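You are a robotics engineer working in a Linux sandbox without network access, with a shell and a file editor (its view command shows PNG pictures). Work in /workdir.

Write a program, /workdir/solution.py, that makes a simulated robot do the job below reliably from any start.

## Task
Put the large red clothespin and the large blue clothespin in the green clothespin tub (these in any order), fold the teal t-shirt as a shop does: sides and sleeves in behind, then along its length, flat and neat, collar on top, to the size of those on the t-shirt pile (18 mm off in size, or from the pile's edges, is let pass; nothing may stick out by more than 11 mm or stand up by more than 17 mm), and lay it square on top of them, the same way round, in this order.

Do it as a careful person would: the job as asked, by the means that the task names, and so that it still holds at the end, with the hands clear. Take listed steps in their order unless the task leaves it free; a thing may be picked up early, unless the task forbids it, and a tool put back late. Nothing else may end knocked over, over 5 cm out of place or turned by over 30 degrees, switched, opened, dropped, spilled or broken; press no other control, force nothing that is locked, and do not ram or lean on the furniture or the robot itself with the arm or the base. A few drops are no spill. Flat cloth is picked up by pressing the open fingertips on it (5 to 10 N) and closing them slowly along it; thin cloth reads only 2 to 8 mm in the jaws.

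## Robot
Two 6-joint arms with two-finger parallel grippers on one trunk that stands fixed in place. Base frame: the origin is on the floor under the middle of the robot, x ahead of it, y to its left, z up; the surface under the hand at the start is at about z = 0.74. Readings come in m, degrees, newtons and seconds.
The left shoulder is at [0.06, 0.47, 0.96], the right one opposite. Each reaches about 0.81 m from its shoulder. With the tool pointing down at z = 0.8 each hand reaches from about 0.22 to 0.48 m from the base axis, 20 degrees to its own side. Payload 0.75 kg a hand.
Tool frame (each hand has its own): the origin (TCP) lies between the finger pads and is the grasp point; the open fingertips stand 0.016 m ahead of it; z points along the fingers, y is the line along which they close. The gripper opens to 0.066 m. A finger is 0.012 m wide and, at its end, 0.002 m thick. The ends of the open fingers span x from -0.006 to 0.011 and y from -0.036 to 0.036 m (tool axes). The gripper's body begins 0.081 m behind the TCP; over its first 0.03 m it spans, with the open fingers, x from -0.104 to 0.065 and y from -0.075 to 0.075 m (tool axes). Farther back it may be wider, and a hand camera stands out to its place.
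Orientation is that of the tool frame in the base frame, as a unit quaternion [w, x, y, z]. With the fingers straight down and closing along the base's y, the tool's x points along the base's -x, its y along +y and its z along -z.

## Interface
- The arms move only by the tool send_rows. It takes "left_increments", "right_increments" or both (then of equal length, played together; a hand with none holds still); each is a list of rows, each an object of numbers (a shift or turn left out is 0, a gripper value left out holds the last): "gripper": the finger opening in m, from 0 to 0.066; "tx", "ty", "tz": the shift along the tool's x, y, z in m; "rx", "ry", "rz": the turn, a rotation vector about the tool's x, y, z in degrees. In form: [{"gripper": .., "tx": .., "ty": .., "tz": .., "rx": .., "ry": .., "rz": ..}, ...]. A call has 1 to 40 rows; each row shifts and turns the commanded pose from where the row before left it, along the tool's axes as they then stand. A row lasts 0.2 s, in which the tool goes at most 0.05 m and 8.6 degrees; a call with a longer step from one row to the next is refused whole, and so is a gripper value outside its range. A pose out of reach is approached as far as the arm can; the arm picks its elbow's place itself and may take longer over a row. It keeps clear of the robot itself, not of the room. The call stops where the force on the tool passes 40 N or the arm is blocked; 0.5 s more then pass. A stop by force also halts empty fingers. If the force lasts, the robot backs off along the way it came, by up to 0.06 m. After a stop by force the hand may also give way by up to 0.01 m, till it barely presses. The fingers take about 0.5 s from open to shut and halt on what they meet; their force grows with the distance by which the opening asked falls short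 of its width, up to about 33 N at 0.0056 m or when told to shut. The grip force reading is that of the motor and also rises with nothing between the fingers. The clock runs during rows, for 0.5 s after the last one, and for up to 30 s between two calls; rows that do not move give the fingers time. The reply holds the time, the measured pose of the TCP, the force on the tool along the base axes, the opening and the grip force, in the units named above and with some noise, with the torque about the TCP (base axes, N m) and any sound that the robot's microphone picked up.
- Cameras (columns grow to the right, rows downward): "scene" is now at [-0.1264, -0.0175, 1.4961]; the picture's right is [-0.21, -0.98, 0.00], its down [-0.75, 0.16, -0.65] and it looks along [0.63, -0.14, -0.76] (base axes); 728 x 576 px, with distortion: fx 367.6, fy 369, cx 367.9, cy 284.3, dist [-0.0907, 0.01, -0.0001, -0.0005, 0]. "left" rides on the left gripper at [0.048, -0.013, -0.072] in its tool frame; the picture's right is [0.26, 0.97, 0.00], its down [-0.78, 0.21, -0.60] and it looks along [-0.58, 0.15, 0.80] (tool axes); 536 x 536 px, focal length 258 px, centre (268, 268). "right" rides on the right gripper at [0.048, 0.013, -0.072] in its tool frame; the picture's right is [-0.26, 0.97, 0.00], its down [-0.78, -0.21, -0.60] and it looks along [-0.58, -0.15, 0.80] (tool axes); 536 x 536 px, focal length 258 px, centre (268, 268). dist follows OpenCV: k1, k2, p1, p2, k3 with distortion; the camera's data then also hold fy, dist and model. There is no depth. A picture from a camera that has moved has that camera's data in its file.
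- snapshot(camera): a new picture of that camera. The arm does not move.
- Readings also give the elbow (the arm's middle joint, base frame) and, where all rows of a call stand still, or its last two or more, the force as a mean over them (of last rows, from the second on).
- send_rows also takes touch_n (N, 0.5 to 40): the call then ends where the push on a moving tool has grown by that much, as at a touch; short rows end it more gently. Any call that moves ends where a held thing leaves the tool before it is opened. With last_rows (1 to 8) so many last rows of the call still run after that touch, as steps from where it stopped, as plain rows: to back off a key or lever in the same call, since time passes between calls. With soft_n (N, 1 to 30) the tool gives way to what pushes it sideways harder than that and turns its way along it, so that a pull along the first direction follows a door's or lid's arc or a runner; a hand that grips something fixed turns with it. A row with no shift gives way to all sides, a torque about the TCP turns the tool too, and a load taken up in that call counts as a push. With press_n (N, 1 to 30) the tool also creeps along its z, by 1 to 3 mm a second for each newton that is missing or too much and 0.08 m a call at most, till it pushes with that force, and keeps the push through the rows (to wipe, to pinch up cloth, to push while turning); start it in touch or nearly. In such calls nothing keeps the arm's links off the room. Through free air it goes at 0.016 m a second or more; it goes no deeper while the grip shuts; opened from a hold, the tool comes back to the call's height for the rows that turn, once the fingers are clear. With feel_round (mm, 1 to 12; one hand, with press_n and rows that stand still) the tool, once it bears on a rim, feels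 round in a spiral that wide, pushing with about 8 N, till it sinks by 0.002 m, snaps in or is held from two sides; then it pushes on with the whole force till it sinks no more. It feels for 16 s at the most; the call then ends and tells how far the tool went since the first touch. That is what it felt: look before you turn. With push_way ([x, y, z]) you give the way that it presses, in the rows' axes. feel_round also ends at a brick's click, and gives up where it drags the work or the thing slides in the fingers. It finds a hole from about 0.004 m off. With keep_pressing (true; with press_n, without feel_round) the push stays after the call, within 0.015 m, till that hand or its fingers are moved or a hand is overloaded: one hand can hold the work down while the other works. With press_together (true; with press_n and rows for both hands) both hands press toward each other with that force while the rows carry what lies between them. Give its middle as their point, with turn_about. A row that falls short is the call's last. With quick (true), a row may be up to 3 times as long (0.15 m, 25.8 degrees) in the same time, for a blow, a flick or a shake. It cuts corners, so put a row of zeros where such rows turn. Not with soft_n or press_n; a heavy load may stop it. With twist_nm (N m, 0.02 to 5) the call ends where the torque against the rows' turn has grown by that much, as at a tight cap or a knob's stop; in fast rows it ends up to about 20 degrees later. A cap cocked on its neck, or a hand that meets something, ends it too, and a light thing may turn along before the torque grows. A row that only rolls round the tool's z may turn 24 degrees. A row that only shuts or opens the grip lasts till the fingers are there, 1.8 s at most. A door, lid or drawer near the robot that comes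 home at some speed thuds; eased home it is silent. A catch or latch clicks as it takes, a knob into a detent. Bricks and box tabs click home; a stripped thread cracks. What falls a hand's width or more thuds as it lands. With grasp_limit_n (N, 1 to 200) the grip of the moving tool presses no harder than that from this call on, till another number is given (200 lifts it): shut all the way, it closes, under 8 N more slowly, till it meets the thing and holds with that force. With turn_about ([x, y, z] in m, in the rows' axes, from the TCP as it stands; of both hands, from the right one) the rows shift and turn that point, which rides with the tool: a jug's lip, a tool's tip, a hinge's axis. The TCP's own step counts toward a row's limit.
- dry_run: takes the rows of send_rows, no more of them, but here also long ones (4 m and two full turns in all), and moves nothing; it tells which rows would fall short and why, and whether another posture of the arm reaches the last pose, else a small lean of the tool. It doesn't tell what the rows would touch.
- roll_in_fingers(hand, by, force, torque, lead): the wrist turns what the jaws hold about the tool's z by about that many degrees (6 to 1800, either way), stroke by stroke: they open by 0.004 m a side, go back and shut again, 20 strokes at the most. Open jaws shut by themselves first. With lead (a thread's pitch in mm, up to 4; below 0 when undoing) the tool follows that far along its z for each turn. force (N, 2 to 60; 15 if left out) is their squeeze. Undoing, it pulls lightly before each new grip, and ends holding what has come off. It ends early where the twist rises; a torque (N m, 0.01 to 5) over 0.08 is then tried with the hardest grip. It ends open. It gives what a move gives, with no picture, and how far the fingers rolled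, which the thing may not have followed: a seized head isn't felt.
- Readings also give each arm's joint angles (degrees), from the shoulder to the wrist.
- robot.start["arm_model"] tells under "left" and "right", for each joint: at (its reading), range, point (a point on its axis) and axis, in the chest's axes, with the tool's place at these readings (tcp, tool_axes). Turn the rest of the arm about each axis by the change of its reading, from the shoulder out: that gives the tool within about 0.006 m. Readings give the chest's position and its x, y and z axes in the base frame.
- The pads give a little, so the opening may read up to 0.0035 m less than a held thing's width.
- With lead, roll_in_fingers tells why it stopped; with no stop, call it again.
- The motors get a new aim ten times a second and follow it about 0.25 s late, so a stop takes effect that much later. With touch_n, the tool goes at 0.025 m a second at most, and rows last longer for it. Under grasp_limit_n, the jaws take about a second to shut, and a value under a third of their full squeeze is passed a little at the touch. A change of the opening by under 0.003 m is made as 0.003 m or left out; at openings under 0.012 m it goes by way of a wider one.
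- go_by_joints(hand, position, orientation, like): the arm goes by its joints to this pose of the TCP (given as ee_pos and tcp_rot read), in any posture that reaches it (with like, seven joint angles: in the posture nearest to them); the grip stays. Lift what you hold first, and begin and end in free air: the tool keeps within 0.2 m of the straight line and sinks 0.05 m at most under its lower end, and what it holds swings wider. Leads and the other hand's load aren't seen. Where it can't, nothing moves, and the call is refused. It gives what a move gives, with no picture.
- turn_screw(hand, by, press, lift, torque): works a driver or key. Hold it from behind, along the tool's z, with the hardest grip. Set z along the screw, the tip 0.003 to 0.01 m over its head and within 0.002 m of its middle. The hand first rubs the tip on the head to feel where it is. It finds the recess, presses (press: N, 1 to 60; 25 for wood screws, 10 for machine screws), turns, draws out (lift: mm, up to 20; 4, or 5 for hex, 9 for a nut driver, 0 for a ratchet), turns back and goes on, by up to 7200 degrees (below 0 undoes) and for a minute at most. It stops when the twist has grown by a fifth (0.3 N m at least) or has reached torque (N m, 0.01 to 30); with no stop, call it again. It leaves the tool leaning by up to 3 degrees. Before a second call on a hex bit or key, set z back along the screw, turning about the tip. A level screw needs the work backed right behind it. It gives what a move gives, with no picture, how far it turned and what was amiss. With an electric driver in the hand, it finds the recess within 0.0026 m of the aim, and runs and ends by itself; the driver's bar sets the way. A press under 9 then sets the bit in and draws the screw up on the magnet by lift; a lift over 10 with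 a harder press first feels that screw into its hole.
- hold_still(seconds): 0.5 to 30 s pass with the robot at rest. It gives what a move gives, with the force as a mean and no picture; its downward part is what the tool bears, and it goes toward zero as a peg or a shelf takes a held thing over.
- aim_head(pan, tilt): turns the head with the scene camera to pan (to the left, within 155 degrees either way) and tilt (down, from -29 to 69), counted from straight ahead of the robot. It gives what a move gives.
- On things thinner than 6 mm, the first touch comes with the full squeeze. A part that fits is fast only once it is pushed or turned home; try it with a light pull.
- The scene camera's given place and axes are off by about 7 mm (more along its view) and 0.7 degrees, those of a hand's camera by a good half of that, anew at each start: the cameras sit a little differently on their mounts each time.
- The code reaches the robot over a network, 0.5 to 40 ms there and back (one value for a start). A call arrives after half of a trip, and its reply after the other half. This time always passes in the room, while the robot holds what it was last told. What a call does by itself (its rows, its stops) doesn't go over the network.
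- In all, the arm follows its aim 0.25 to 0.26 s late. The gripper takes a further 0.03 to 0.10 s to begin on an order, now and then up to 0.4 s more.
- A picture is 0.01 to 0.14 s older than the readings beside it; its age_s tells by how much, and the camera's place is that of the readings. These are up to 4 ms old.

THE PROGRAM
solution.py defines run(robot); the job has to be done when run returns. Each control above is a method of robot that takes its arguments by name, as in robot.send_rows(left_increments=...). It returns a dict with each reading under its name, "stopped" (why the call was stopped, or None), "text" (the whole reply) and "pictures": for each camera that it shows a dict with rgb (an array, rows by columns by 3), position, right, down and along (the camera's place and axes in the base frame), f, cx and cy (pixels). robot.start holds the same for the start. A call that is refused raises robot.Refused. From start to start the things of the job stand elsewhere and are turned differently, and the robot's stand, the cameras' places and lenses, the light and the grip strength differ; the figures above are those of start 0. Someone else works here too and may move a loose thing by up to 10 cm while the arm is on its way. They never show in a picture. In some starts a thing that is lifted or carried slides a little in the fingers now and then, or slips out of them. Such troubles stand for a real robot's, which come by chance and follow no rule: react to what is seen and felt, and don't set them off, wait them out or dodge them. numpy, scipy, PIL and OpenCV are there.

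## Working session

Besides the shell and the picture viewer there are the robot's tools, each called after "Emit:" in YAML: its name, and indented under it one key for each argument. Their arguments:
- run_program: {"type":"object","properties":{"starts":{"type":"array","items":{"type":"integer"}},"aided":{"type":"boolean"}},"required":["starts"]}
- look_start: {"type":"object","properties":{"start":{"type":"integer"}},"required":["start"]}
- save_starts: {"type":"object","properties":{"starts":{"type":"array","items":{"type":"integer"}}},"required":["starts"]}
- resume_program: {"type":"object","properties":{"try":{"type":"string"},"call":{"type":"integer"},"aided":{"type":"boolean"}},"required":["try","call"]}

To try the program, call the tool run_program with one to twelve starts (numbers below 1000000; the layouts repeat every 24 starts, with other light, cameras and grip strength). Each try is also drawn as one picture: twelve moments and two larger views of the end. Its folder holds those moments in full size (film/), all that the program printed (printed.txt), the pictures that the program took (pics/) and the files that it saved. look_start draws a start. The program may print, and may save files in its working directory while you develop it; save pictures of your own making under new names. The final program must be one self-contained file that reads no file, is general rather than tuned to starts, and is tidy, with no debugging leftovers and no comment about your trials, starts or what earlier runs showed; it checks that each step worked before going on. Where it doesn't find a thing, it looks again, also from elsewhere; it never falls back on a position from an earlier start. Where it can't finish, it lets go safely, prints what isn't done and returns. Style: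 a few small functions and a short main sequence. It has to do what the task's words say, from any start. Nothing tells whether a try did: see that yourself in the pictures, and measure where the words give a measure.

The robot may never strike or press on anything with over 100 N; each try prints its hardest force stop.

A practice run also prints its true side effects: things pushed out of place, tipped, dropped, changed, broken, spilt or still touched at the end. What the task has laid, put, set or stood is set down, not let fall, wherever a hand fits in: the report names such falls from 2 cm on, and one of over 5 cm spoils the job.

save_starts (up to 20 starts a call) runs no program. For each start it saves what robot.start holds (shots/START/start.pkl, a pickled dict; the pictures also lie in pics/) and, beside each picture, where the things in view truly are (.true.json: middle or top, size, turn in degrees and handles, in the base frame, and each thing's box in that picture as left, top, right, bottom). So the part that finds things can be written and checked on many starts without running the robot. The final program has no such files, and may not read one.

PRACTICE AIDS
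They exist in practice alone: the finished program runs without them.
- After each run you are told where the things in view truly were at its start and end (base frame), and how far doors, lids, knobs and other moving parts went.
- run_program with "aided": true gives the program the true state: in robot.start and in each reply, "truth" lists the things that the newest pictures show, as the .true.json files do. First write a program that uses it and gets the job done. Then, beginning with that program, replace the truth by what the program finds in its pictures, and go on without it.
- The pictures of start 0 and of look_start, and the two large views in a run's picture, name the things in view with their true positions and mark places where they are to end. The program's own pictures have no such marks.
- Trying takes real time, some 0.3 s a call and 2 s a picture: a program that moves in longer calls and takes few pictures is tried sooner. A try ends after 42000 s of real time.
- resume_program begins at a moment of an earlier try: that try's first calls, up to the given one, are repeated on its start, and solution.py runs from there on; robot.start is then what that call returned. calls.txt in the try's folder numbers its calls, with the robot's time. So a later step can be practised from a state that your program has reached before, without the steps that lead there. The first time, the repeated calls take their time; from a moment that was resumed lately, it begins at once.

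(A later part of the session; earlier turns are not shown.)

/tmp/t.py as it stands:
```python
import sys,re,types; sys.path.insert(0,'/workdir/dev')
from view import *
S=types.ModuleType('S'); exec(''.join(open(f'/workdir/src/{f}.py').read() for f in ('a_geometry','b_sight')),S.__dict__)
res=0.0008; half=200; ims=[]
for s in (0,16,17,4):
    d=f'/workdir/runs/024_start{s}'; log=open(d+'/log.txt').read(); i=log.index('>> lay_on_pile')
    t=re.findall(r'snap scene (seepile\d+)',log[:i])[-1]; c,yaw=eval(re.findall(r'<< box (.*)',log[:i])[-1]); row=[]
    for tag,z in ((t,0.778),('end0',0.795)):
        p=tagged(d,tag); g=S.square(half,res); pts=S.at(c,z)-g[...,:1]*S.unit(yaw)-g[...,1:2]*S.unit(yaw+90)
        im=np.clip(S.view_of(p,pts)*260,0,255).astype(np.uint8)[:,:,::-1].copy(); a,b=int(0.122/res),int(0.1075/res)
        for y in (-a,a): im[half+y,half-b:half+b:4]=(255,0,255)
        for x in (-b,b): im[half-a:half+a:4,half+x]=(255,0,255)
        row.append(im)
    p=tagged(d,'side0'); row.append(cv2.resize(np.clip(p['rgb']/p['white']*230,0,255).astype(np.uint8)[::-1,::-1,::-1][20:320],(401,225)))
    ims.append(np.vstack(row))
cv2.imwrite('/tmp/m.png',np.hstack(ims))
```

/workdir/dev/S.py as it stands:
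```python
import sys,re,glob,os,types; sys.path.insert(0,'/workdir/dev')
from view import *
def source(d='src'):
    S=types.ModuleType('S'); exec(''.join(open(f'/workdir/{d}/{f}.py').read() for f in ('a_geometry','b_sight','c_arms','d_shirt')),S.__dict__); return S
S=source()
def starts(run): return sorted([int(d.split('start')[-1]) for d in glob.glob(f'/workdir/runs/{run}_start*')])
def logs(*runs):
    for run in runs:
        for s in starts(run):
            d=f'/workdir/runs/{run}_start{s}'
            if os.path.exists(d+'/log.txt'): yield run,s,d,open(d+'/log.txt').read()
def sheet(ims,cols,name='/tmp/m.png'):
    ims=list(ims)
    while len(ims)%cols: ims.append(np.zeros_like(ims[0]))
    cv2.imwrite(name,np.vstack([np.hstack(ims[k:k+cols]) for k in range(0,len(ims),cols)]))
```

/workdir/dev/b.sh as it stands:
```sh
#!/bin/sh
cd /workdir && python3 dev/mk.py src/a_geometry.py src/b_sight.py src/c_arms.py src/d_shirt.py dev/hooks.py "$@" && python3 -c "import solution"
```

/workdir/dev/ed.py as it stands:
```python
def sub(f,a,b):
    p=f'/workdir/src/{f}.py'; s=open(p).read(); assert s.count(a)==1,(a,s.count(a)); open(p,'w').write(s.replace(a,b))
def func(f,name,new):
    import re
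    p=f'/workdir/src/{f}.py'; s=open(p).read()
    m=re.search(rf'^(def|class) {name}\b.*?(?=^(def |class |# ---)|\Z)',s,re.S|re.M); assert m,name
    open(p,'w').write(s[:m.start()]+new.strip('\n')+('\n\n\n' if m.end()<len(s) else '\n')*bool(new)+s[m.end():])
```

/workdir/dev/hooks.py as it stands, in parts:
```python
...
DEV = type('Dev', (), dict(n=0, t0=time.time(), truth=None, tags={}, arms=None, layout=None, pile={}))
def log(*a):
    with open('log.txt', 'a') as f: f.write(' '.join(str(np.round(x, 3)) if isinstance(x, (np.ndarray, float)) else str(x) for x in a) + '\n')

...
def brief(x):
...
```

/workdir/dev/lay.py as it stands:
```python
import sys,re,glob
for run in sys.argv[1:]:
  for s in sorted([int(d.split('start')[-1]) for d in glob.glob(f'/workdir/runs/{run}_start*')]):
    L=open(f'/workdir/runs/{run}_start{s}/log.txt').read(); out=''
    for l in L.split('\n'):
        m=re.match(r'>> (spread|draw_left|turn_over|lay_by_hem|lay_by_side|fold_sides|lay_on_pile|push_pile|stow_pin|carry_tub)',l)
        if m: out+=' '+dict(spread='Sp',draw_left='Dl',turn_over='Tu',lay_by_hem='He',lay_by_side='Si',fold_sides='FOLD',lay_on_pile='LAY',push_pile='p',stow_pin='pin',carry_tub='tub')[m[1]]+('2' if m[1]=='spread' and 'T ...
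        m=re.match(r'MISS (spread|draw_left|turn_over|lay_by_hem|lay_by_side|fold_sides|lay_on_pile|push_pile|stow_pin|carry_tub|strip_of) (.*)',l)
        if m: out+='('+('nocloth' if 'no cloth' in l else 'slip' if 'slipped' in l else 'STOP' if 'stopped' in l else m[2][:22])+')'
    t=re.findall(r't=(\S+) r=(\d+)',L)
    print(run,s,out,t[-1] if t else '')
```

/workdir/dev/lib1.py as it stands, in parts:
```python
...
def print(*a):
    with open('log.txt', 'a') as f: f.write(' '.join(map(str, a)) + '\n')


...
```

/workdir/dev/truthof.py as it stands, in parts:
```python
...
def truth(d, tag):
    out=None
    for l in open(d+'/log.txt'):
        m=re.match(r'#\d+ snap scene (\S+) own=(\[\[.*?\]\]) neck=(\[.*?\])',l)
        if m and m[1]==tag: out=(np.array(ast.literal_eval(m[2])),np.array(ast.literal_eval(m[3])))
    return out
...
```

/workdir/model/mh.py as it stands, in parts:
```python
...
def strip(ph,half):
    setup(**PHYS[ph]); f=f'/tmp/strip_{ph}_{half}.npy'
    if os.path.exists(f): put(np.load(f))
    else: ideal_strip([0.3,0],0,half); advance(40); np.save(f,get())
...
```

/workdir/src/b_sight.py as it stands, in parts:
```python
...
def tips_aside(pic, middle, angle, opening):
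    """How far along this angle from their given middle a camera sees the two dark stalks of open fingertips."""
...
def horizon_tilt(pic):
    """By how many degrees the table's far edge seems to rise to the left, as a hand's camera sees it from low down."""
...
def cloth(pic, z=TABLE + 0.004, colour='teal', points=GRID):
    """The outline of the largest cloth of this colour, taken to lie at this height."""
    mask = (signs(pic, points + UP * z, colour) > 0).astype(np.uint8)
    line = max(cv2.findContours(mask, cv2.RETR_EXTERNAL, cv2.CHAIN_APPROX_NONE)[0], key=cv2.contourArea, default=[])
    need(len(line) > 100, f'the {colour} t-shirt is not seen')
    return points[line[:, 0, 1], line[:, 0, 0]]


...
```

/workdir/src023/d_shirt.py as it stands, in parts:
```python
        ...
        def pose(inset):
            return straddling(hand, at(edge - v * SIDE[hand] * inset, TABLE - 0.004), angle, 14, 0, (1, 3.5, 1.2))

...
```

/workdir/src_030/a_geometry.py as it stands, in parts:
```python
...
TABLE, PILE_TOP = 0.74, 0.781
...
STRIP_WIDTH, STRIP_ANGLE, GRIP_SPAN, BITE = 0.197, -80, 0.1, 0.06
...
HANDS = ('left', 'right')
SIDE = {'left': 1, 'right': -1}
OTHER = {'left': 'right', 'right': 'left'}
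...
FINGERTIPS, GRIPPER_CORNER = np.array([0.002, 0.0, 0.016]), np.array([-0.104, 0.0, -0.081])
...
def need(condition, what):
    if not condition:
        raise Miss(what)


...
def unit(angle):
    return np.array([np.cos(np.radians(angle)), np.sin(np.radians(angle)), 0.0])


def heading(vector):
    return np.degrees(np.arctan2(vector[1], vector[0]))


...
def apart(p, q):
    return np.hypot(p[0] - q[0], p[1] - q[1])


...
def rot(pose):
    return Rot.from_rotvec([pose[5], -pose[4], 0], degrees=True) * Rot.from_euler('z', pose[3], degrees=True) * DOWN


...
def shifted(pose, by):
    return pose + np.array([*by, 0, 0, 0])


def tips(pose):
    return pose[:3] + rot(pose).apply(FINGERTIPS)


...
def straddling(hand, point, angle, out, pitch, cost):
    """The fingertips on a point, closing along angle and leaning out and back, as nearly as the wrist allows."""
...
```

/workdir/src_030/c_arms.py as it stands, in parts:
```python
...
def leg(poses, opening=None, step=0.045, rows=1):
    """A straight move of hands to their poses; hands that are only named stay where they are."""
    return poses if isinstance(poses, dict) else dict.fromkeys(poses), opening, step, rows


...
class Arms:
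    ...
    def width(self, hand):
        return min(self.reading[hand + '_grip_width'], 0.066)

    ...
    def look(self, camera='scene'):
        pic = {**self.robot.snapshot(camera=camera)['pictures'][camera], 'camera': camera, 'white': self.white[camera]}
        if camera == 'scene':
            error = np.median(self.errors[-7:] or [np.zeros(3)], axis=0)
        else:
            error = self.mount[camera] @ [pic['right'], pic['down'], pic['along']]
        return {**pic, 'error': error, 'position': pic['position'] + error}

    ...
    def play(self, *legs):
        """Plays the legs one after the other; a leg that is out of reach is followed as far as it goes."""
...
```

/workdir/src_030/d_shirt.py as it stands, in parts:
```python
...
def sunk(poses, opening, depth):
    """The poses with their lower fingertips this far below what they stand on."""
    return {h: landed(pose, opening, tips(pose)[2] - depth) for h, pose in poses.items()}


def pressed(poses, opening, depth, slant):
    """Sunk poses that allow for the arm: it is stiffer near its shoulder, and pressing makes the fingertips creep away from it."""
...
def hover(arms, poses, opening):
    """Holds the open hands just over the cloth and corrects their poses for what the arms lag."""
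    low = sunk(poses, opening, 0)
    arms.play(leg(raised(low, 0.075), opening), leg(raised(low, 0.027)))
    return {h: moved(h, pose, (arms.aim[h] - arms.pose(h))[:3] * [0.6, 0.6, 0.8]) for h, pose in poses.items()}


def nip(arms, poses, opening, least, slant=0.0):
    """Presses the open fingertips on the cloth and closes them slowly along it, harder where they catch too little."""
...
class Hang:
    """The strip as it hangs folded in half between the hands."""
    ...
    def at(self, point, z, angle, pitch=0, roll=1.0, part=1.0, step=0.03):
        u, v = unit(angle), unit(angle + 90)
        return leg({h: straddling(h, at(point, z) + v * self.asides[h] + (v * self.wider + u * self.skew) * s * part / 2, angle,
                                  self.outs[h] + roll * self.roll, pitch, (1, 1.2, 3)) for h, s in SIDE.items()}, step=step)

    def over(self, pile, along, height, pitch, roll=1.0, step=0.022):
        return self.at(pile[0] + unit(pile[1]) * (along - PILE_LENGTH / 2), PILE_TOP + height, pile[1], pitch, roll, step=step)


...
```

```bash
cd /workdir; cat > /tmp/e2.py <<'E'
import sys; sys.path.insert(0,'/workdir/dev')
from ed import sub, func
func('d_shirt','take_middle','''
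def across_middle(angle, middle, pitch):
    """Both hands on the strip's cross fold, leaning apart to come close; the right one leans back by this pitch."""
    v = unit(angle + 90)
    for span in np.arange(GRIP_SPAN, 0.14, 0.004):
        poses = {h: straddling(h, at(middle, TABLE) + v * s * span / 2, angle, 38, pitch * (s < 0), (1, 12, 3)) for h, s in SIDE.items()}
        if sum(SIDE[h] * (pose[:3] + rot(pose).apply(GRIPPER_CORNER)) for h, pose in poses.items()) @ v > 0.008:
            break
    return poses


def take_middle(arms, angle, middle):
    """Pinches all layers of the strip. The hands line up by seeing each other, and the stretched right one levels its fingertips."""
    hover(arms, across_middle(angle, middle, PRESS_PITCH), BITE)
    pics = {h: arms.look(h) for h in HANDS}
    left, right = (tips_aside(pics[OTHER[h]], tips(arms.pose(h)), angle, BITE) for h in HANDS)
    ahead = np.clip(0.7 * (left - right), -0.02, 0.02) - 0.003
    poses = hover(arms, across_middle(angle, middle, PRESS_PITCH - horizon_tilt(pics['right'])), BITE)
    nip(arms, {h: shifted(pose, -unit(angle) * SIDE[h] * ahead / 2) for h, pose in poses.items()}, BITE, 0.0056, 0.65)
''')
sub('a_geometry','''STRIP_WIDTH, STRIP_ANGLE, GRIP_SPAN, BITE = 0.197, -80, 0.1, 0.06
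FAR_FOLD = 0.091
''','''STRIP_WIDTH, STRIP_ANGLE, GRIP_SPAN, BITE = 0.197, -76, 0.1, 0.06
FAR_FOLD = 0.091
# The degrees by which pressing down turns a hand at full stretch.
PRESS_PITCH = 2.5
''')
sub('d_shirt',"arms.play(leg(pressed(poses, opening, depth - 0.003, slant), opening, rows=4), leg(sunk(poses, opening, -0.03)))","arms.play(leg(sunk(poses, 0, 0), 0.03, rows=2), leg(sunk(poses, opening, -0.03), opening))")
sub('d_shirt',"min(0.14, self.left - 0.26)","min(0.122, self.left - 0.26)")
E
python3 /tmp/e2.py; diff src_029/d_shirt.py src/d_shirt.py | head -60; python3 - <<'E'
import sys; sys.path.insert(0,'/workdir/dev')
from S import *
def desc(P,a):
    u,v=S.unit(a),S.unit(a+90); o=[]
    for h,p in P.items():
        y=S.rot(p).apply([0,1,0]); y*=np.sign(y@u); z=S.rot(p).apply([0,0,1])
        o.append(f"{h[0]} out {-S.SIDE[h]*np.degrees(np.arcsin(z@v)):.0f} yaw {np.degrees(np.arcsin(y@v)):.0f} pitch {np.degrees(np.arcsin(y[2])):.1f}")
    return ' | '.join(o)+f" span {S.apart(*map(S.tips,P.values()))*1000:.0f}"
for x in (0.41,0.435,0.465,0.484):
  for y in (0.11,0.125):
    for pitch in (2.5,6.5):
        print(x,y,pitch,desc(S.across_middle(-75.5,np.array([x,y,0]),pitch),-75.5))
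for c in ([0.405,-0.22],[0.405,-0.24],[0.43,-0.24],[0.478,-0.222],[0.478,-0.24]):
    H=S.Hang.__new__(S.Hang); H.asides={'left':0.05,'right':-0.048}; H.outs={'left':23,'right':40}; H.roll,H.wider,H.skew=22,0.018,-0.006; pile=(np.array([*c,0]),18)
    for a in ((0.278,0.272,38),(0.278,0.215,36),(0.167,0.15,26),(0.038,0.038,14,0.5)):
        print(c,a,desc(H.over(pile,*a)[0],18))
E
```

```text
250,251c250,251
<     """Lets the shirt hang from its far fold and lays it down in a Z, so that both sides go in behind."""
<     def hold(x, z, step, more=wider, backs=(0, 0.011)):
---
>     """Lets the shirt hang from its far fold, drags the near side straight and lays the rest back over it, so that both sides go in behind."""
>     def hold(x, z, step, more=wider, backs=(0, 0.018)):
254,255c254,255
<     carry(arms, far_fold_at(site, span, 0.15, 0.2, step=0.04), hold(0.205, 0.413, 0.04, 0), leg(HANDS, rows=2),
<           hold(0.115, 0.358, 0.027, 0), hold(0.035, 0.278, 0.027, 0), hold(-0.05, 0.198, 0.027), hold(-0.035, 0.168, 0.027),
---
>     carry(arms, far_fold_at(site, span, 0.15, 0.2, step=0.04), hold(0.245, 0.41, 0.04, 0), leg(HANDS, rows=2),
>           hold(0.21, 0.37, 0.027, 0), hold(0.055, 0.205, 0.028, 0), hold(-0.05, 0.208, 0.027), hold(-0.035, 0.168, 0.027),
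267c267
<         wider += np.clip(0.8 * lack, -0.015, 0.015)
---
>         wider += np.clip(0.6 * lack, -0.01, 0.01)
283c283
<     middle = origin + unit(angle) * (length / 2 + 0.006)
---
>     middle = origin + unit(angle) * (length / 2 + 0.005)
287,289c287,289
< def take_middle(arms, angle, middle):
<     """Pinches all layers of the strip on its cross fold; the hands lean apart to come close, and line up by seeing each other."""
<     u, v = unit(angle), unit(angle + 90)
---
> def across_middle(angle, middle, pitch):
>     """Both hands on the strip's cross fold, leaning apart to come close; the right one leans back by this pitch."""
>     v = unit(angle + 90)
291c291
<         poses = {h: straddling(h, at(middle, TABLE) + v * s * span / 2, angle, 38, 0, (1, 5, 5)) for h, s in SIDE.items()}
---
>         poses = {h: straddling(h, at(middle, TABLE) + v * s * span / 2, angle, 38, pitch * (s < 0), (1, 12, 3)) for h, s in SIDE.items()}
294,297c294,304
<     poses = hover(arms, poses, BITE)
<     left, right = (tips_aside(arms.look(OTHER[h]), tips(arms.pose(h)), angle, BITE) for h in HANDS)
<     ahead = np.clip((left - right) / 2, -0.018, 0.018) - 0.002
<     nip(arms, {h: shifted(pose, -u * SIDE[h] * ahead / 2) for h, pose in poses.items()}, BITE, 0.0056, 0.65)
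---
>     return poses
> 
> 
> def take_middle(arms, angle, middle):
>     """Pinches all layers of the strip. The hands line up by seeing each other, and the stretched right one levels its fingertips."""
>     hover(arms, across_middle(angle, middle, PRESS_PITCH), BITE)
>     pics = {h: arms.look(h) for h in HANDS}
>     left, right = (tips_aside(pics[OTHER[h]], tips(arms.pose(h)), angle, BITE) for h in HANDS)
>     ahead = np.clip(0.7 * (left - right), -0.02, 0.02) - 0.003
>     poses = hover(arms, across_middle(angle, middle, PRESS_PITCH - horizon_tilt(pics['right'])), BITE)
>     nip(arms, {h: shifted(pose, -unit(angle) * SIDE[h] * ahead / 2) for h, pose in poses.items()}, BITE, 0.0056, 0.65)
494c501
<         self.strip = at([max(0.405, front + 0.165), min(0.14, self.left - 0.26)], 0)
---
>         self.strip = at([max(0.405, front + 0.165), min(0.122, self.left - 0.26)], 0)
0.41 0.11 2.5 l out 26 yaw -0 pitch -0.0 | r out 38 yaw -0 pitch 2.5 span 100
0.41 0.11 6.5 l out 26 yaw -0 pitch -0.0 | r out 38 yaw 0 pitch 6.5 span 100
0.41 0.125 2.5 l out 29 yaw -0 pitch 0.0 | r out 44 yaw -0 pitch 2.5 span 100
0.41 0.125 6.5 l out 29 yaw -0 pitch 0.0 | r out 41 yaw 5 pitch 6.5 span 100
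0.435 0.11 2.5 l out 14 yaw 0 pitch -0.0 | r out 38 yaw -0 pitch 2.5 span 112
0.435 0.11 6.5 l out 17 yaw 0 pitch 0.0 | r out 50 yaw 0 pitch 6.5 span 100
0.435 0.125 2.5 l out 20 yaw -0 pitch -0.0 | r out 41 yaw 5 pitch 2.5 span 100
0.435 0.125 6.5 l out 20 yaw -0 pitch -0.0 | r out 41 yaw 10 pitch 6.5 span 100
0.465 0.11 2.5 l out 8 yaw 10 pitch 0.0 | r out 50 yaw 0 pitch 2.5 span 104
0.465 0.11 6.5 l out 8 yaw 10 pitch 0.0 | r out 47 yaw 5 pitch 6.5 span 100
0.465 0.125 2.5 l out 8 yaw -0 pitch -0.0 | r out 50 yaw 5 pitch 2.5 span 112
0.465 0.125 6.5 l out 8 yaw 0 pitch -0.0 | r out 50 yaw 10 pitch 6.5 span 100
0.484 0.11 2.5 l out 6 yaw 15 pitch 6.0 | r out 41 yaw 5 pitch 2.5 span 116
0.484 0.11 6.5 l out 6 yaw 20 pitch 3.0 | r out 44 yaw 10 pitch 6.5 span 104
0.484 0.125 2.5 l out 8 yaw 5 pitch 3.0 | r out 49 yaw 10 pitch 2.5 span 100
0.484 0.125 6.5 l out 8 yaw 5 pitch 3.0 | r out 47 yaw 15 pitch 6.5 span 100
[0.405, -0.22] (0.278, 0.272, 38) l out 57 yaw -0 pitch 41.0 | r out 62 yaw 0 pitch 38.0 span 116
[0.405, -0.22] (0.278, 0.215, 36) l out 51 yaw 0 pitch 36.0 | r out 62 yaw -0 pitch 36.0 span 116
[0.405, -0.22] (0.167, 0.15, 26) l out 45 yaw 0 pitch 26.0 | r out 62 yaw 0 pitch 26.0 span 116
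[0.405, -0.22] (0.038, 0.038, 14, 0.5) l out 34 yaw 0 pitch 14.0 | r out 51 yaw -0 pitch 14.0 span 116
[0.405, -0.24] (0.278, 0.272, 38) l out 63 yaw 0 pitch 47.0 | r out 62 yaw 0 pitch 38.0 span 116
[0.405, -0.24] (0.278, 0.215, 36) l out 57 yaw -0 pitch 42.0 | r out 62 yaw -0 pitch 36.0 span 116
[0.405, -0.24] (0.167, 0.15, 26) l out 45 yaw -0 pitch 26.0 | r out 62 yaw 0 pitch 26.0 span 116
[0.405, -0.24] (0.038, 0.038, 14, 0.5) l out 40 yaw 0 pitch 14.0 | r out 48 yaw 0 pitch 14.0 span 116
[0.43, -0.24] (0.278, 0.272, 38) l out 66 yaw -0 pitch 56.0 | r out 62 yaw 0 pitch 38.0 span 120
[0.43, -0.24] (0.278, 0.215, 36) l out 60 yaw 0 pitch 54.0 | r out 62 yaw -0 pitch 36.0 span 116
[0.43, -0.24] (0.167, 0.15, 26) l out 51 yaw 0 pitch 26.0 | r out 62 yaw 0 pitch 26.0 span 116
[0.43, -0.24] (0.038, 0.038, 14, 0.5) l out 43 yaw 0 pitch 14.0 | r out 51 yaw -0 pitch 14.0 span 116
[0.478, -0.222] (0.278, 0.272, 38) l out 66 yaw -0 pitch 56.0 | r out 53 yaw 0 pitch 44.0 span 139
[0.478, -0.222] (0.278, 0.215, 36) l out 63 yaw -0 pitch 48.0 | r out 56 yaw 0 pitch 39.0 span 135
[0.478, -0.222] (0.167, 0.15, 26) l out 54 yaw 0 pitch 26.0 | r out 62 yaw 0 pitch 26.0 span 116
[0.478, -0.222] (0.038, 0.038, 14, 0.5) l out 43 yaw 0 pitch 14.0 | r out 51 yaw 0 pitch 14.0 span 116
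[0.478, -0.24] (0.278, 0.272, 38) l out 69 yaw -0 pitch 53.0 | r out 53 yaw 0 pitch 44.0 span 150
[0.478, -0.24] (0.278, 0.215, 36) l out 63 yaw -0 pitch 48.0 | r out 56 yaw 0 pitch 39.0 span 146
[0.478, -0.24] (0.167, 0.15, 26) l out 60 yaw -0 pitch 29.0 | r out 62 yaw 0 pitch 26.0 span 116
[0.478, -0.24] (0.038, 0.038, 14, 0.5) l out 49 yaw 0 pitch 14.0 | r out 51 yaw 0 pitch 14.0 span 116
```

```bash
cd /workdir; cat > /tmp/e3.py <<'E'
import sys; sys.path.insert(0,'/workdir/dev')
from ed import sub, func
sub('d_shirt',"min(0.122, self.left - 0.26)","min(0.132, self.left - 0.26)")
sub('d_shirt','''        u, v = unit(angle), unit(angle + 90)
        return leg({h: straddling(h, at(point, z) + v * self.asides[h] + (v * self.wider + u * self.skew) * s * part / 2, angle,
                                  self.outs[h] + roll * self.roll, pitch, (1, 1.2, 3)) for h, s in SIDE.items()}, step=step)
''','''        """The fold's middle at this point; where the left hand falls short, the right one stays beside it."""
        u, v, poses = unit(angle), unit(angle + 90), {}
        for h, s in SIDE.items():
            off = v * self.asides[h] + (v * self.wider + u * self.skew) * s * part / 2
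            poses[h] = straddling(h, at(point, z) + off, angle, self.outs[h] + roll * self.roll, pitch, (1, 1.2, 3))
            point = tips(poses[h]) - off
        return leg(poses, step=step)
''')
E
python3 /tmp/e3.py; python3 dev/lay.py 027 028 029 030; for r in 027:21 029:45 030:45; do COLS=6 python3 dev/view.py ${r%:*} ${r#*:} layout0,layout1,layout2,layout3,layout4,layout5 0.15 0.9 -0.36 0.39 0.0025; cp /tmp/m.png /tmp/${r%:*}.png; done;  COLS=6 python3 dev/view.py 030 46 layout0,layout1,layout2,layout3,layout4,layout5 0.15 0.9 -0.36 0.39 0.0025; python3 -c "
import cv2,numpy as np
cv2.imwrite('/tmp/m.png',np.vstack([cv2.imread(f'/tmp/{n}.png') for n in ('027','029','030','m')]))"
```

```text
027 2  pin pin tub Sp He Si- FOLD p p p LAY p p p tub ('330.2', '3228')
027 8  pin pin tub Sp He Si- FOLD p p LAY p p tub ('313.8', '3194')
027 9  pin pin tub Sp He Si- FOLD p p p LAY p p p tub ('327.5', '3095')
027 11  pin pin tub Sp He Si- FOLD p p LAY p p tub ('305.8', '3037')
027 12  pin pin tub Sp He Si- FOLD p p LAY p p tub ('278.9', '2556')
027 13  pin pin tub Sp He Si- FOLD p LAY p tub ('261.1', '2486')
027 14  pin pin tub Sp He Si- FOLD p LAY p tub ('265.2', '2699')
027 18  pin pin tub(the tub is not where i) tub Sp He Si- FOLD p p p LAY p p p tub ('387.3', '3306')
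027 19  pin pin tub Sp He Si- FOLD p p p LAY p p p tub ('331.8', '3297')
027 20  pin pin tub Sp He Si-(slip) Sp Tu He Si- Si Si Si Sp Tu Si(the hands would meet) Si(STOP) Si(STOP) Si(the hands would meet) Si(the hands would meet) Si(STOP) Si(STOP) Si(STOP) Sp Tu He Si- Si Sp Tu Tu Tu Si FOLD p p LAY p p tub ('842.9', '7008')
027 21  pin pin tub Sp He Si- Si Si FOLD p p LAY p p tub ('332.7', '3173')
027 22  pin pin tub Sp He Si- FOLD p p LAY p p p p p tub ('337.0', '3161')
028 0  pin pin tub Sp He Si- FOLD p p LAY(forced redo) p p Sp He Si- Si FOLD p p LAY p p tub ('626.9', '7669')
028 1  pin pin tub Sp He Si- FOLD p p LAY(forced redo) p p Sp He Si- Si FOLD p p LAY p p tub ('673.8', '8251')
028 3  pin pin tub Sp He Si- FOLD p p LAY(forced redo) p p Sp Tu Tu Tu Tu He Si- Si Tu tub ('590.8', '7524')
028 4  pin pin tub Sp He Si- FOLD p p LAY(forced redo) p p p p p Sp Tu Si Tu Tu He Si- Si FOLD p p LAY p p p tub ('743.8', '8332')
028 5  pin pin tub Sp He Si- FOLD p p LAY(forced redo) p p Sp Tu FOLD p p LAY p p tub ('636.7', '7917')
028 6  pin pin tub Sp He Si-(STOP) Si- FOLD p p p p p LAY(forced redo) p p p Sp Tu Tu(STOP) Tu Sp Tu Tu Tu tub ('675.5', '8297')
028 7  pin pin tub Sp He Si- FOLD p(STOP) Sp Tu He Si- Si Tu Tu He Si- tub ('384.7', '4435')
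028 10  pin pin tub Sp He Si- FOLD p p LAY(forced redo) p p Sp(nocloth) Sp Tu He Si- Si FOLD p p LAY p p tub(the grip is empty) tub ('689.2', '8054')
028 15  pin pin tub Sp(STOP) Sp Tu Tu Tu(nocloth) Sp Tu Sp Tu Tu Si- Si Si Si tub ('434.2', '5713')
028 16  pin pin tub Sp He Si- FOLD p p LAY(STOP) p p Sp Tu Tu Tu Tu Sp(STOP) Tu Tu tub ('494.8', '6323')
028 17  pin pin tub Sp He Si- FOLD p p LAY(forced redo) p p Sp(nocloth) Sp Tu He Si- Si FOLD p p LAY p p tub ('710.6', '8378')
028 23  pin pin tub Sp He Si- FOLD p p LAY(forced redo) p p Sp Tu He Si- Si FOLD p p LAY p p tub(the grip is empty) tub ('677.4', '7805')
029 6  pin pin tub Sp He Si- Si Si FOLD p p p LAY p p p tub ('391.0', '5042')
029 26  pin pin tub Sp He Si- FOLD p p p LAY p p p tub ('336.1', '3779')
029 31  pin pin tub Sp Tu Tu Tu Tu Sp He Si- FOLD p p p LAY p p p tub ('473.0', '6081')
029 32  pin pin tub Sp He Si- FOLD p p p LAY p p tub ('321.0', '3835')
029 33  pin pin tub Sp He Si- FOLD p p p LAY p p p tub ('348.0', '4229')
029 35  pin pin tub Sp He Si- FOLD p p LAY p p tub ('343.6', '4901')
029 36  pin pin tub Sp He Si- FOLD p p LAY p p tub ('294.4', '3203')
029 41  pin pin tub Sp He Si- FOLD p p LAY p p tub ('314.5', '4121')
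029 42  pin pin tub Sp He Si- FOLD p p p LAY p p p tub ('344.0', '4312')
029 44  pin pin tub Sp He Si- FOLD p p LAY p p tub ('317.7', '4003')
029 45  pin pin tub Sp He Si- Si Si FOLD p p p LAY p p tub ('400.6', '5016')
029 46  pin pin tub Sp He Si- FOLD p p p LAY p p p tub ('330.9', '4027')
030 0  pin pin tub Sp He Si- Si Si Si Sp Tu tub ('271.5', '3996')
030 4  pin pin tub Sp He Si- FOLD p p LAY p p tub ('324.2', '4922')
030 6  pin pin tub Sp He Si- Si Si FOLD p p LAY p p tub ('369.2', '5540')
030 7  pin pin tub Sp He Si- FOLD p p p LAY p p p tub ('329.4', '4137')
030 13  pin pin tub Sp He Si- FOLD p LAY p tub ('279.4', '3506')
030 17  pin pin tub Sp He Si- FOLD p p LAY p p tub ('307.6', '4116')
030 20  pin pin tub Sp He Si- FOLD p p LAY p p tub ('322.2', '4144')
030 22  pin pin tub Sp He Si- FOLD p p LAY p p p tub ('325.0', '4599')
030 35  pin pin tub Sp He Si- FOLD p p LAY p p tub ('318.4', '4534')
030 44  pin pin tub Sp He Si- FOLD p p LAY p p tub ('336.6', '5173')
030 45  pin pin tub Sp He Si- Si Si FOLD p p p LAY p p tub ('388.9', '5581')
030 46  pin pin tub Sp He Si- FOLD p p p LAY p p p tub ('326.4', '4402')
```

View /tmp/m.png

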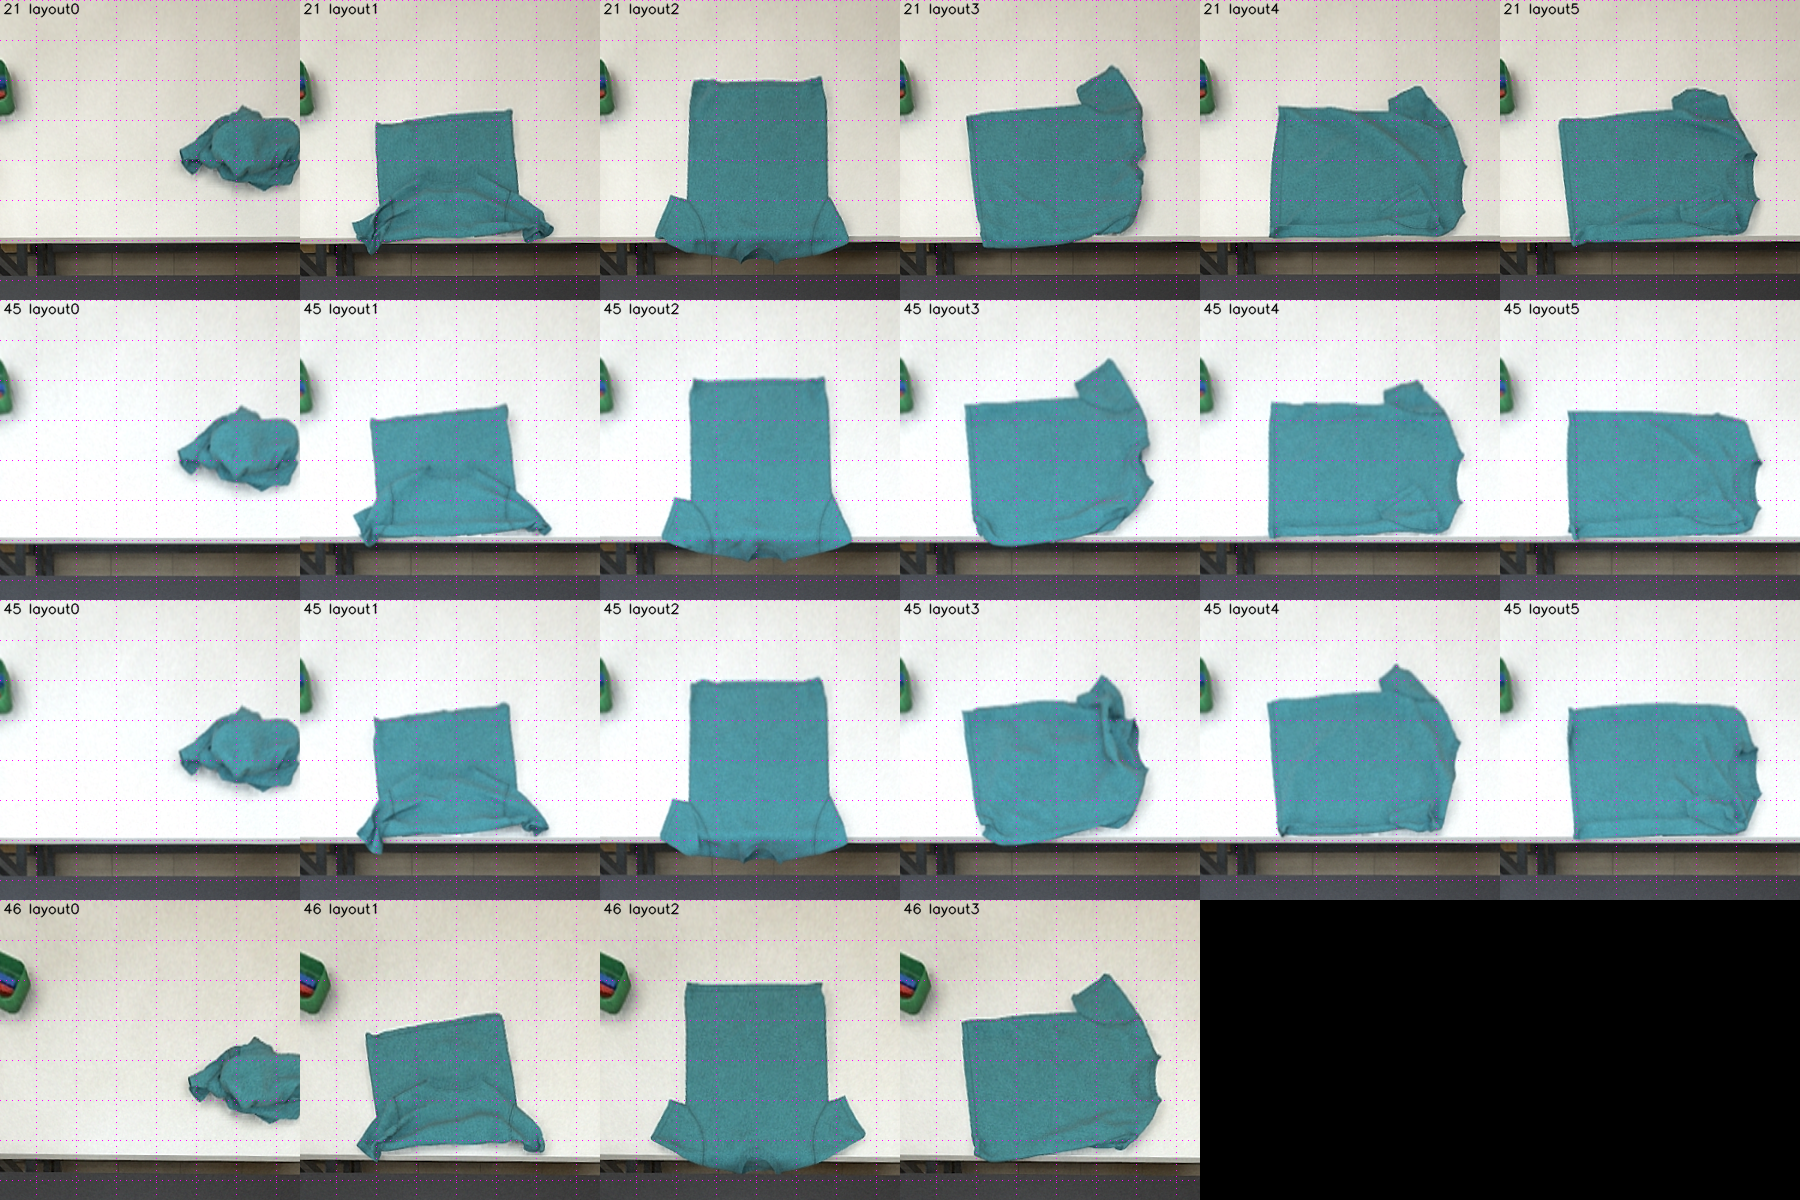

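```bash
cd /workdir; cp dev/x.py dev/x030.py; cat > /tmp/e4.py <<'E'
import sys; sys.path.insert(0,'/workdir/dev')
from ed import sub, func
sub('d_shirt',"backs=(0, 0.018)):","backs=(0, SHOULDER_BACK)):")
sub('a_geometry',"FAR_FOLD = 0.091\n","FAR_FOLD, SHOULDER_BACK = 0.091, 0.018\n")
E
python3 /tmp/e4.py
cat > dev/x.py <<'E'

def experiment():
    global attempt, leave_fold, edges, check_edges, drape, next_move, to_go, nip, take_middle, SHOULDER_BACK, put_tub_back, horizon_tilt, done
    _edges, _leave, _attempt, _drape, _next, _to_go, _nip, _take, _hor, _done = edges, leave_fold, attempt, drape, next_move, to_go, nip, take_middle, horizon_tilt, done
    DEV.round = DEV.drape = -1; DEV.moves = 0
    SHOULDER_BACK = 0.003 if DEV.layout in (20, 22, 4, 7, 21, 12) else 0.018; log('VARIANT', SHOULDER_BACK)
    def edges(*a):
        e = _edges(*a); log('   edges', sys._getframe(1).f_code.co_name, (e * 1000).astype(int).tolist()); return e
    def packet(arms, pile, tag):
        o = cloth(arms.look('scene', tag), PILE_TOP + 0.014)
        e = _edges(o, pile[0], pile[1], (-0.1, -0.05, 0, 0.05, 0.085)); f = _edges(o, pile[0], pile[1] - 90, (-0.08, -0.055, 0, 0.055, 0.08))
        log('PACKET', tag, 'R', (e[:, 0] * 1000).astype(int), 'L', (e[:, 1] * 1000).astype(int), 'near', (f[:, 0] * 1000).astype(int), 'far', (f[:, 1] * 1000).astype(int))
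    def hands(arms, tag):
        log('HANDS', tag, {h: [np.round(arms.aim[h], 4).tolist(), np.round(arms.pose(h), 4).tolist(), arms.width(h)] for h in HANDS})
    def to_go(arms, hand, *pile):
        r = _to_go(arms, hand, *pile); log('TOGO', hand, round(r * 1000)); return r
    def horizon_tilt(pic):
        r = _hor(pic); log('HORIZON', r); return r
    def drape(arms, hang, pile):
        DEV.drape += 1
        if DEV.drape == 0: arms.look('scene', 'hang'); arms.look('left', 'hangL'); arms.look('right', 'hangR')
        _drape(arms, hang, pile); log('DRAPE', DEV.drape, brief(hang), brief(pile)); hands(arms, f'd{DEV.drape}')
    def leave_fold(arms):
        pile = sys._getframe(1).f_locals['pile']
        packet(arms, pile, 'pulled'); hands(arms, 'pulled'); _leave(arms); packet(arms, pile, 'end0')
    def check_edges(arms, *pile):
        packet(arms, pile, 'end1')
    def next_move(*a):
        DEV.moves += 1; need(DEV.moves < 8, 'move cap'); return _next(*a)
    def marks(arms):
        arms.look(); return np.array(DEV.truth['own_corners'] + [DEV.truth['neck']])
    def nip(arms, poses, opening, least, slant=0.0):
        if not slant: return _nip(arms, poses, opening, least)
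        a = marks(arms); u = unit(STRIP_ANGLE); ys = [rot(p).apply([0, 1, 0]) for p in poses.values()]; ys = [y * np.sign(y @ u) for y in ys]
        try: _nip(arms, poses, opening, least, slant)
        finally: log('NIP pitch', np.degrees([y[2] for y in ys]).round(1), 'dir', [round(heading(y)) for y in ys], 'w', [arms.width(h) for h in HANDS], 'H2 H1 S1 S2 N', ((marks(arms) - a) @ u * 1000).astype(int))
    def take_middle(arms, angle, middle):
        if DEV.layout in (0, 12, 23):
            hover(arms, across_middle(angle, middle, 2.5), BITE); tilt = horizon_tilt(arms.look('right')); v = unit(angle + 90)
            for pr, pl in ((4, 0), (-1, 3), (6.5, -3), (1.5, 6), (9, -6)):
                poses = across_middle(angle, middle, pr - tilt)
                poses['left'] = straddling('left', tips(poses['left']) + v * 0.004, angle, 38, pl, (1, 12, 3))
                poses = hover(arms, poses, BITE)
                with suppress(Miss): nip(arms, poses, BITE, 0, 0.65)
                arms.play(leg(pressed(poses, BITE, 0.009, 0.65), BITE, rows=4), leg(sunk(poses, BITE, -0.03)))
        _take(arms, angle, middle)
    def done(arms, what, tries, step, *args):
        return True if 'back' in what else _done(arms, what, 1 if step.__name__ == 'fold_onto_pile' else tries, step, *args)
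E
sh dev/b.sh dev/x.py && cat dev/t.py | head -30 && (cd /tmp && timeout 300 python3 /workdir/dev/t.py 0 2>&1 | tail -5); python3 - <<'E'
import sys; sys.path.insert(0,'/workdir/dev')
from S import *
H=S.Hang.__new__(S.Hang); H.asides={'left':0.05,'right':-0.048}; H.outs={'left':8,'right':50}; H.roll,H.wider,H.skew=22,0.018,-0.006; pile=(np.array([0.478,-0.23,0]),18)
for a in ((0.278,0.272,38),(0.278,0.215,36),(0.23,0.195,32),(0.038,0.038,14,0.5)):
    P=H.over(pile,*a)[0]; t=[S.tips(p) for p in P.values()]; print(round(S.apart(*t),3),((np.mean(t,0)-pile[0])@S.unit(18)+0.122).round(3),((np.mean(t,0)-pile[0])@S.unit(108)).round(3))
E
```

```text
"""Dry run of the shirt stages with made-up pictures: python3 dev/t.py [layout ...]"""
import sys,glob,os; sys.path[:0]=['/workdir','/workdir/dev']
from fake import *
from view import tagged
import solution as S, cv2
os.makedirs('/tmp/dry',exist_ok=True); os.chdir('/tmp/dry'); open('log.txt','w').close()
S.offset=lambda *a: np.zeros(3)
real=lambda t,s=0: tagged(f'/workdir/runs/020_start{s}',t)
base=real('flat')
def synth(poly,pile=None,Y=0):
    p=dict(base); im=np.zeros_like(p['rgb']); im[:]=p['white'].astype(np.uint8)
    if pile is not None:
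        q=np.array([pile+S.unit(Y)[:2]*a*0.114+S.unit(Y+90)[:2]*b*0.104 for a,b in ((1,1),(1,-1),(-1,-1),(-1,1))])
        cv2.fillPoly(im,[(S.project(p,np.c_[q,np.full(4,0.78)])*16).astype(np.int32)],(225,115,50),shift=4)
    uv=S.project(p,np.c_[poly,np.full(len(poly),0.745)]); cv2.fillPoly(im,[(uv*16).astype(np.int32)],(70,150,150),shift=4)
    p['rgb']=im; return p
half=[(0,0.172),(0.26,0.172),(0.255,0.2),(0.36,0.25),(0.415,0.165),(0.447,0.1075),(0.48,0.055),(0.466,0.02)]
sh=np.array(half+[(u,-v) for u,v in half[::-1]])
def place(uv,o,a): return np.array(o)+uv[:,:1]*S.unit(a)[:2]+uv[:,1:]*S.unit(a+90)[:2]
X=float(os.environ.get('X',0.405))
def script():
    strip=lambda: place(np.c_[sh[:,0]-0.238,sh[:,1].clip(-0.095,0.095)],[X,0.14],S.STRIP_ANGLE)
    pk=np.c_[np.maximum(sh[:,0],0.238)-0.36,np.clip(sh[:,1],-0.1075,0.1075)]
    return dict(layout=[real('heap'),real('lay1'),real('flat'),real('R')]*2, pulloff=[synth(place(pk,[0.415,-0.2],14))], taketrailing=[synth(np.array([[0.38,0.38],[0.33,0.1],[0.36,-0.02],[0.42,0.0],[0.5,-0.02],[0.5,0.1]]))]*2+[synth(np.array([[0.38,-0.38],[0.33,-0.1],[0.36,0.02],[0.42,0.0],[0.5,0.02],[0.5,-0.1]]))], spread=[synth(np.array([[0.38,0.38],[0.33,0.1],[0.36,-0.02],[0.42,0.0],[0.5,-0.02],[0.5,0.1]]))],
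      foldontopile=[synth(strip())]*2, seepile=[synth(strip(),[0.48,-0.52],0)]*2+[synth(strip(),[0.45,-0.35],18),synth(strip(),[max(0.415,X-0.045),-0.205],14)]+[synth(strip(),[max(0.415,X-0.045),-0.205],14),synth(strip(),[0.45,-0.35],18)]+[synth(strip(),[0.48,-0.52],0)]*2+[synth(strip(),[0.45,-0.35],18),synth(strip(),[max(0.415,X-0.045),-0.205],14)]+[synth(place(pk,[0.48,-0.52],0))]*3, foldsides=[synth(strip())]*49, leavefold=[synth(place(pk,[0.415,-0.2],14))]*9, drapeevenly=[synth(place(pk,[max(0.415,X-0.045)+0.015,-0.2],14))]*9, packet=[synth(place(pk,[0.415,-0.2],14))]*49, checkedges=[synth(place(pk,[0.415,-0.2],14))]*9, init=[real('start')])
class F(Fake):
    def snapshot(s,camera):
        f=sys._getframe(1)
        while f.f_code.co_name in ('call','look','_new_look','wrapped','<genexpr>'): f=f.f_back
        q=s.pics.get(f.f_code.co_name.replace('_',''),[]) if camera=='scene' else []
0 219.8
0.116 0.266 0.026
0.116 0.268 0.023
0.116 0.229 0.005
0.116 0.038 0.001
```

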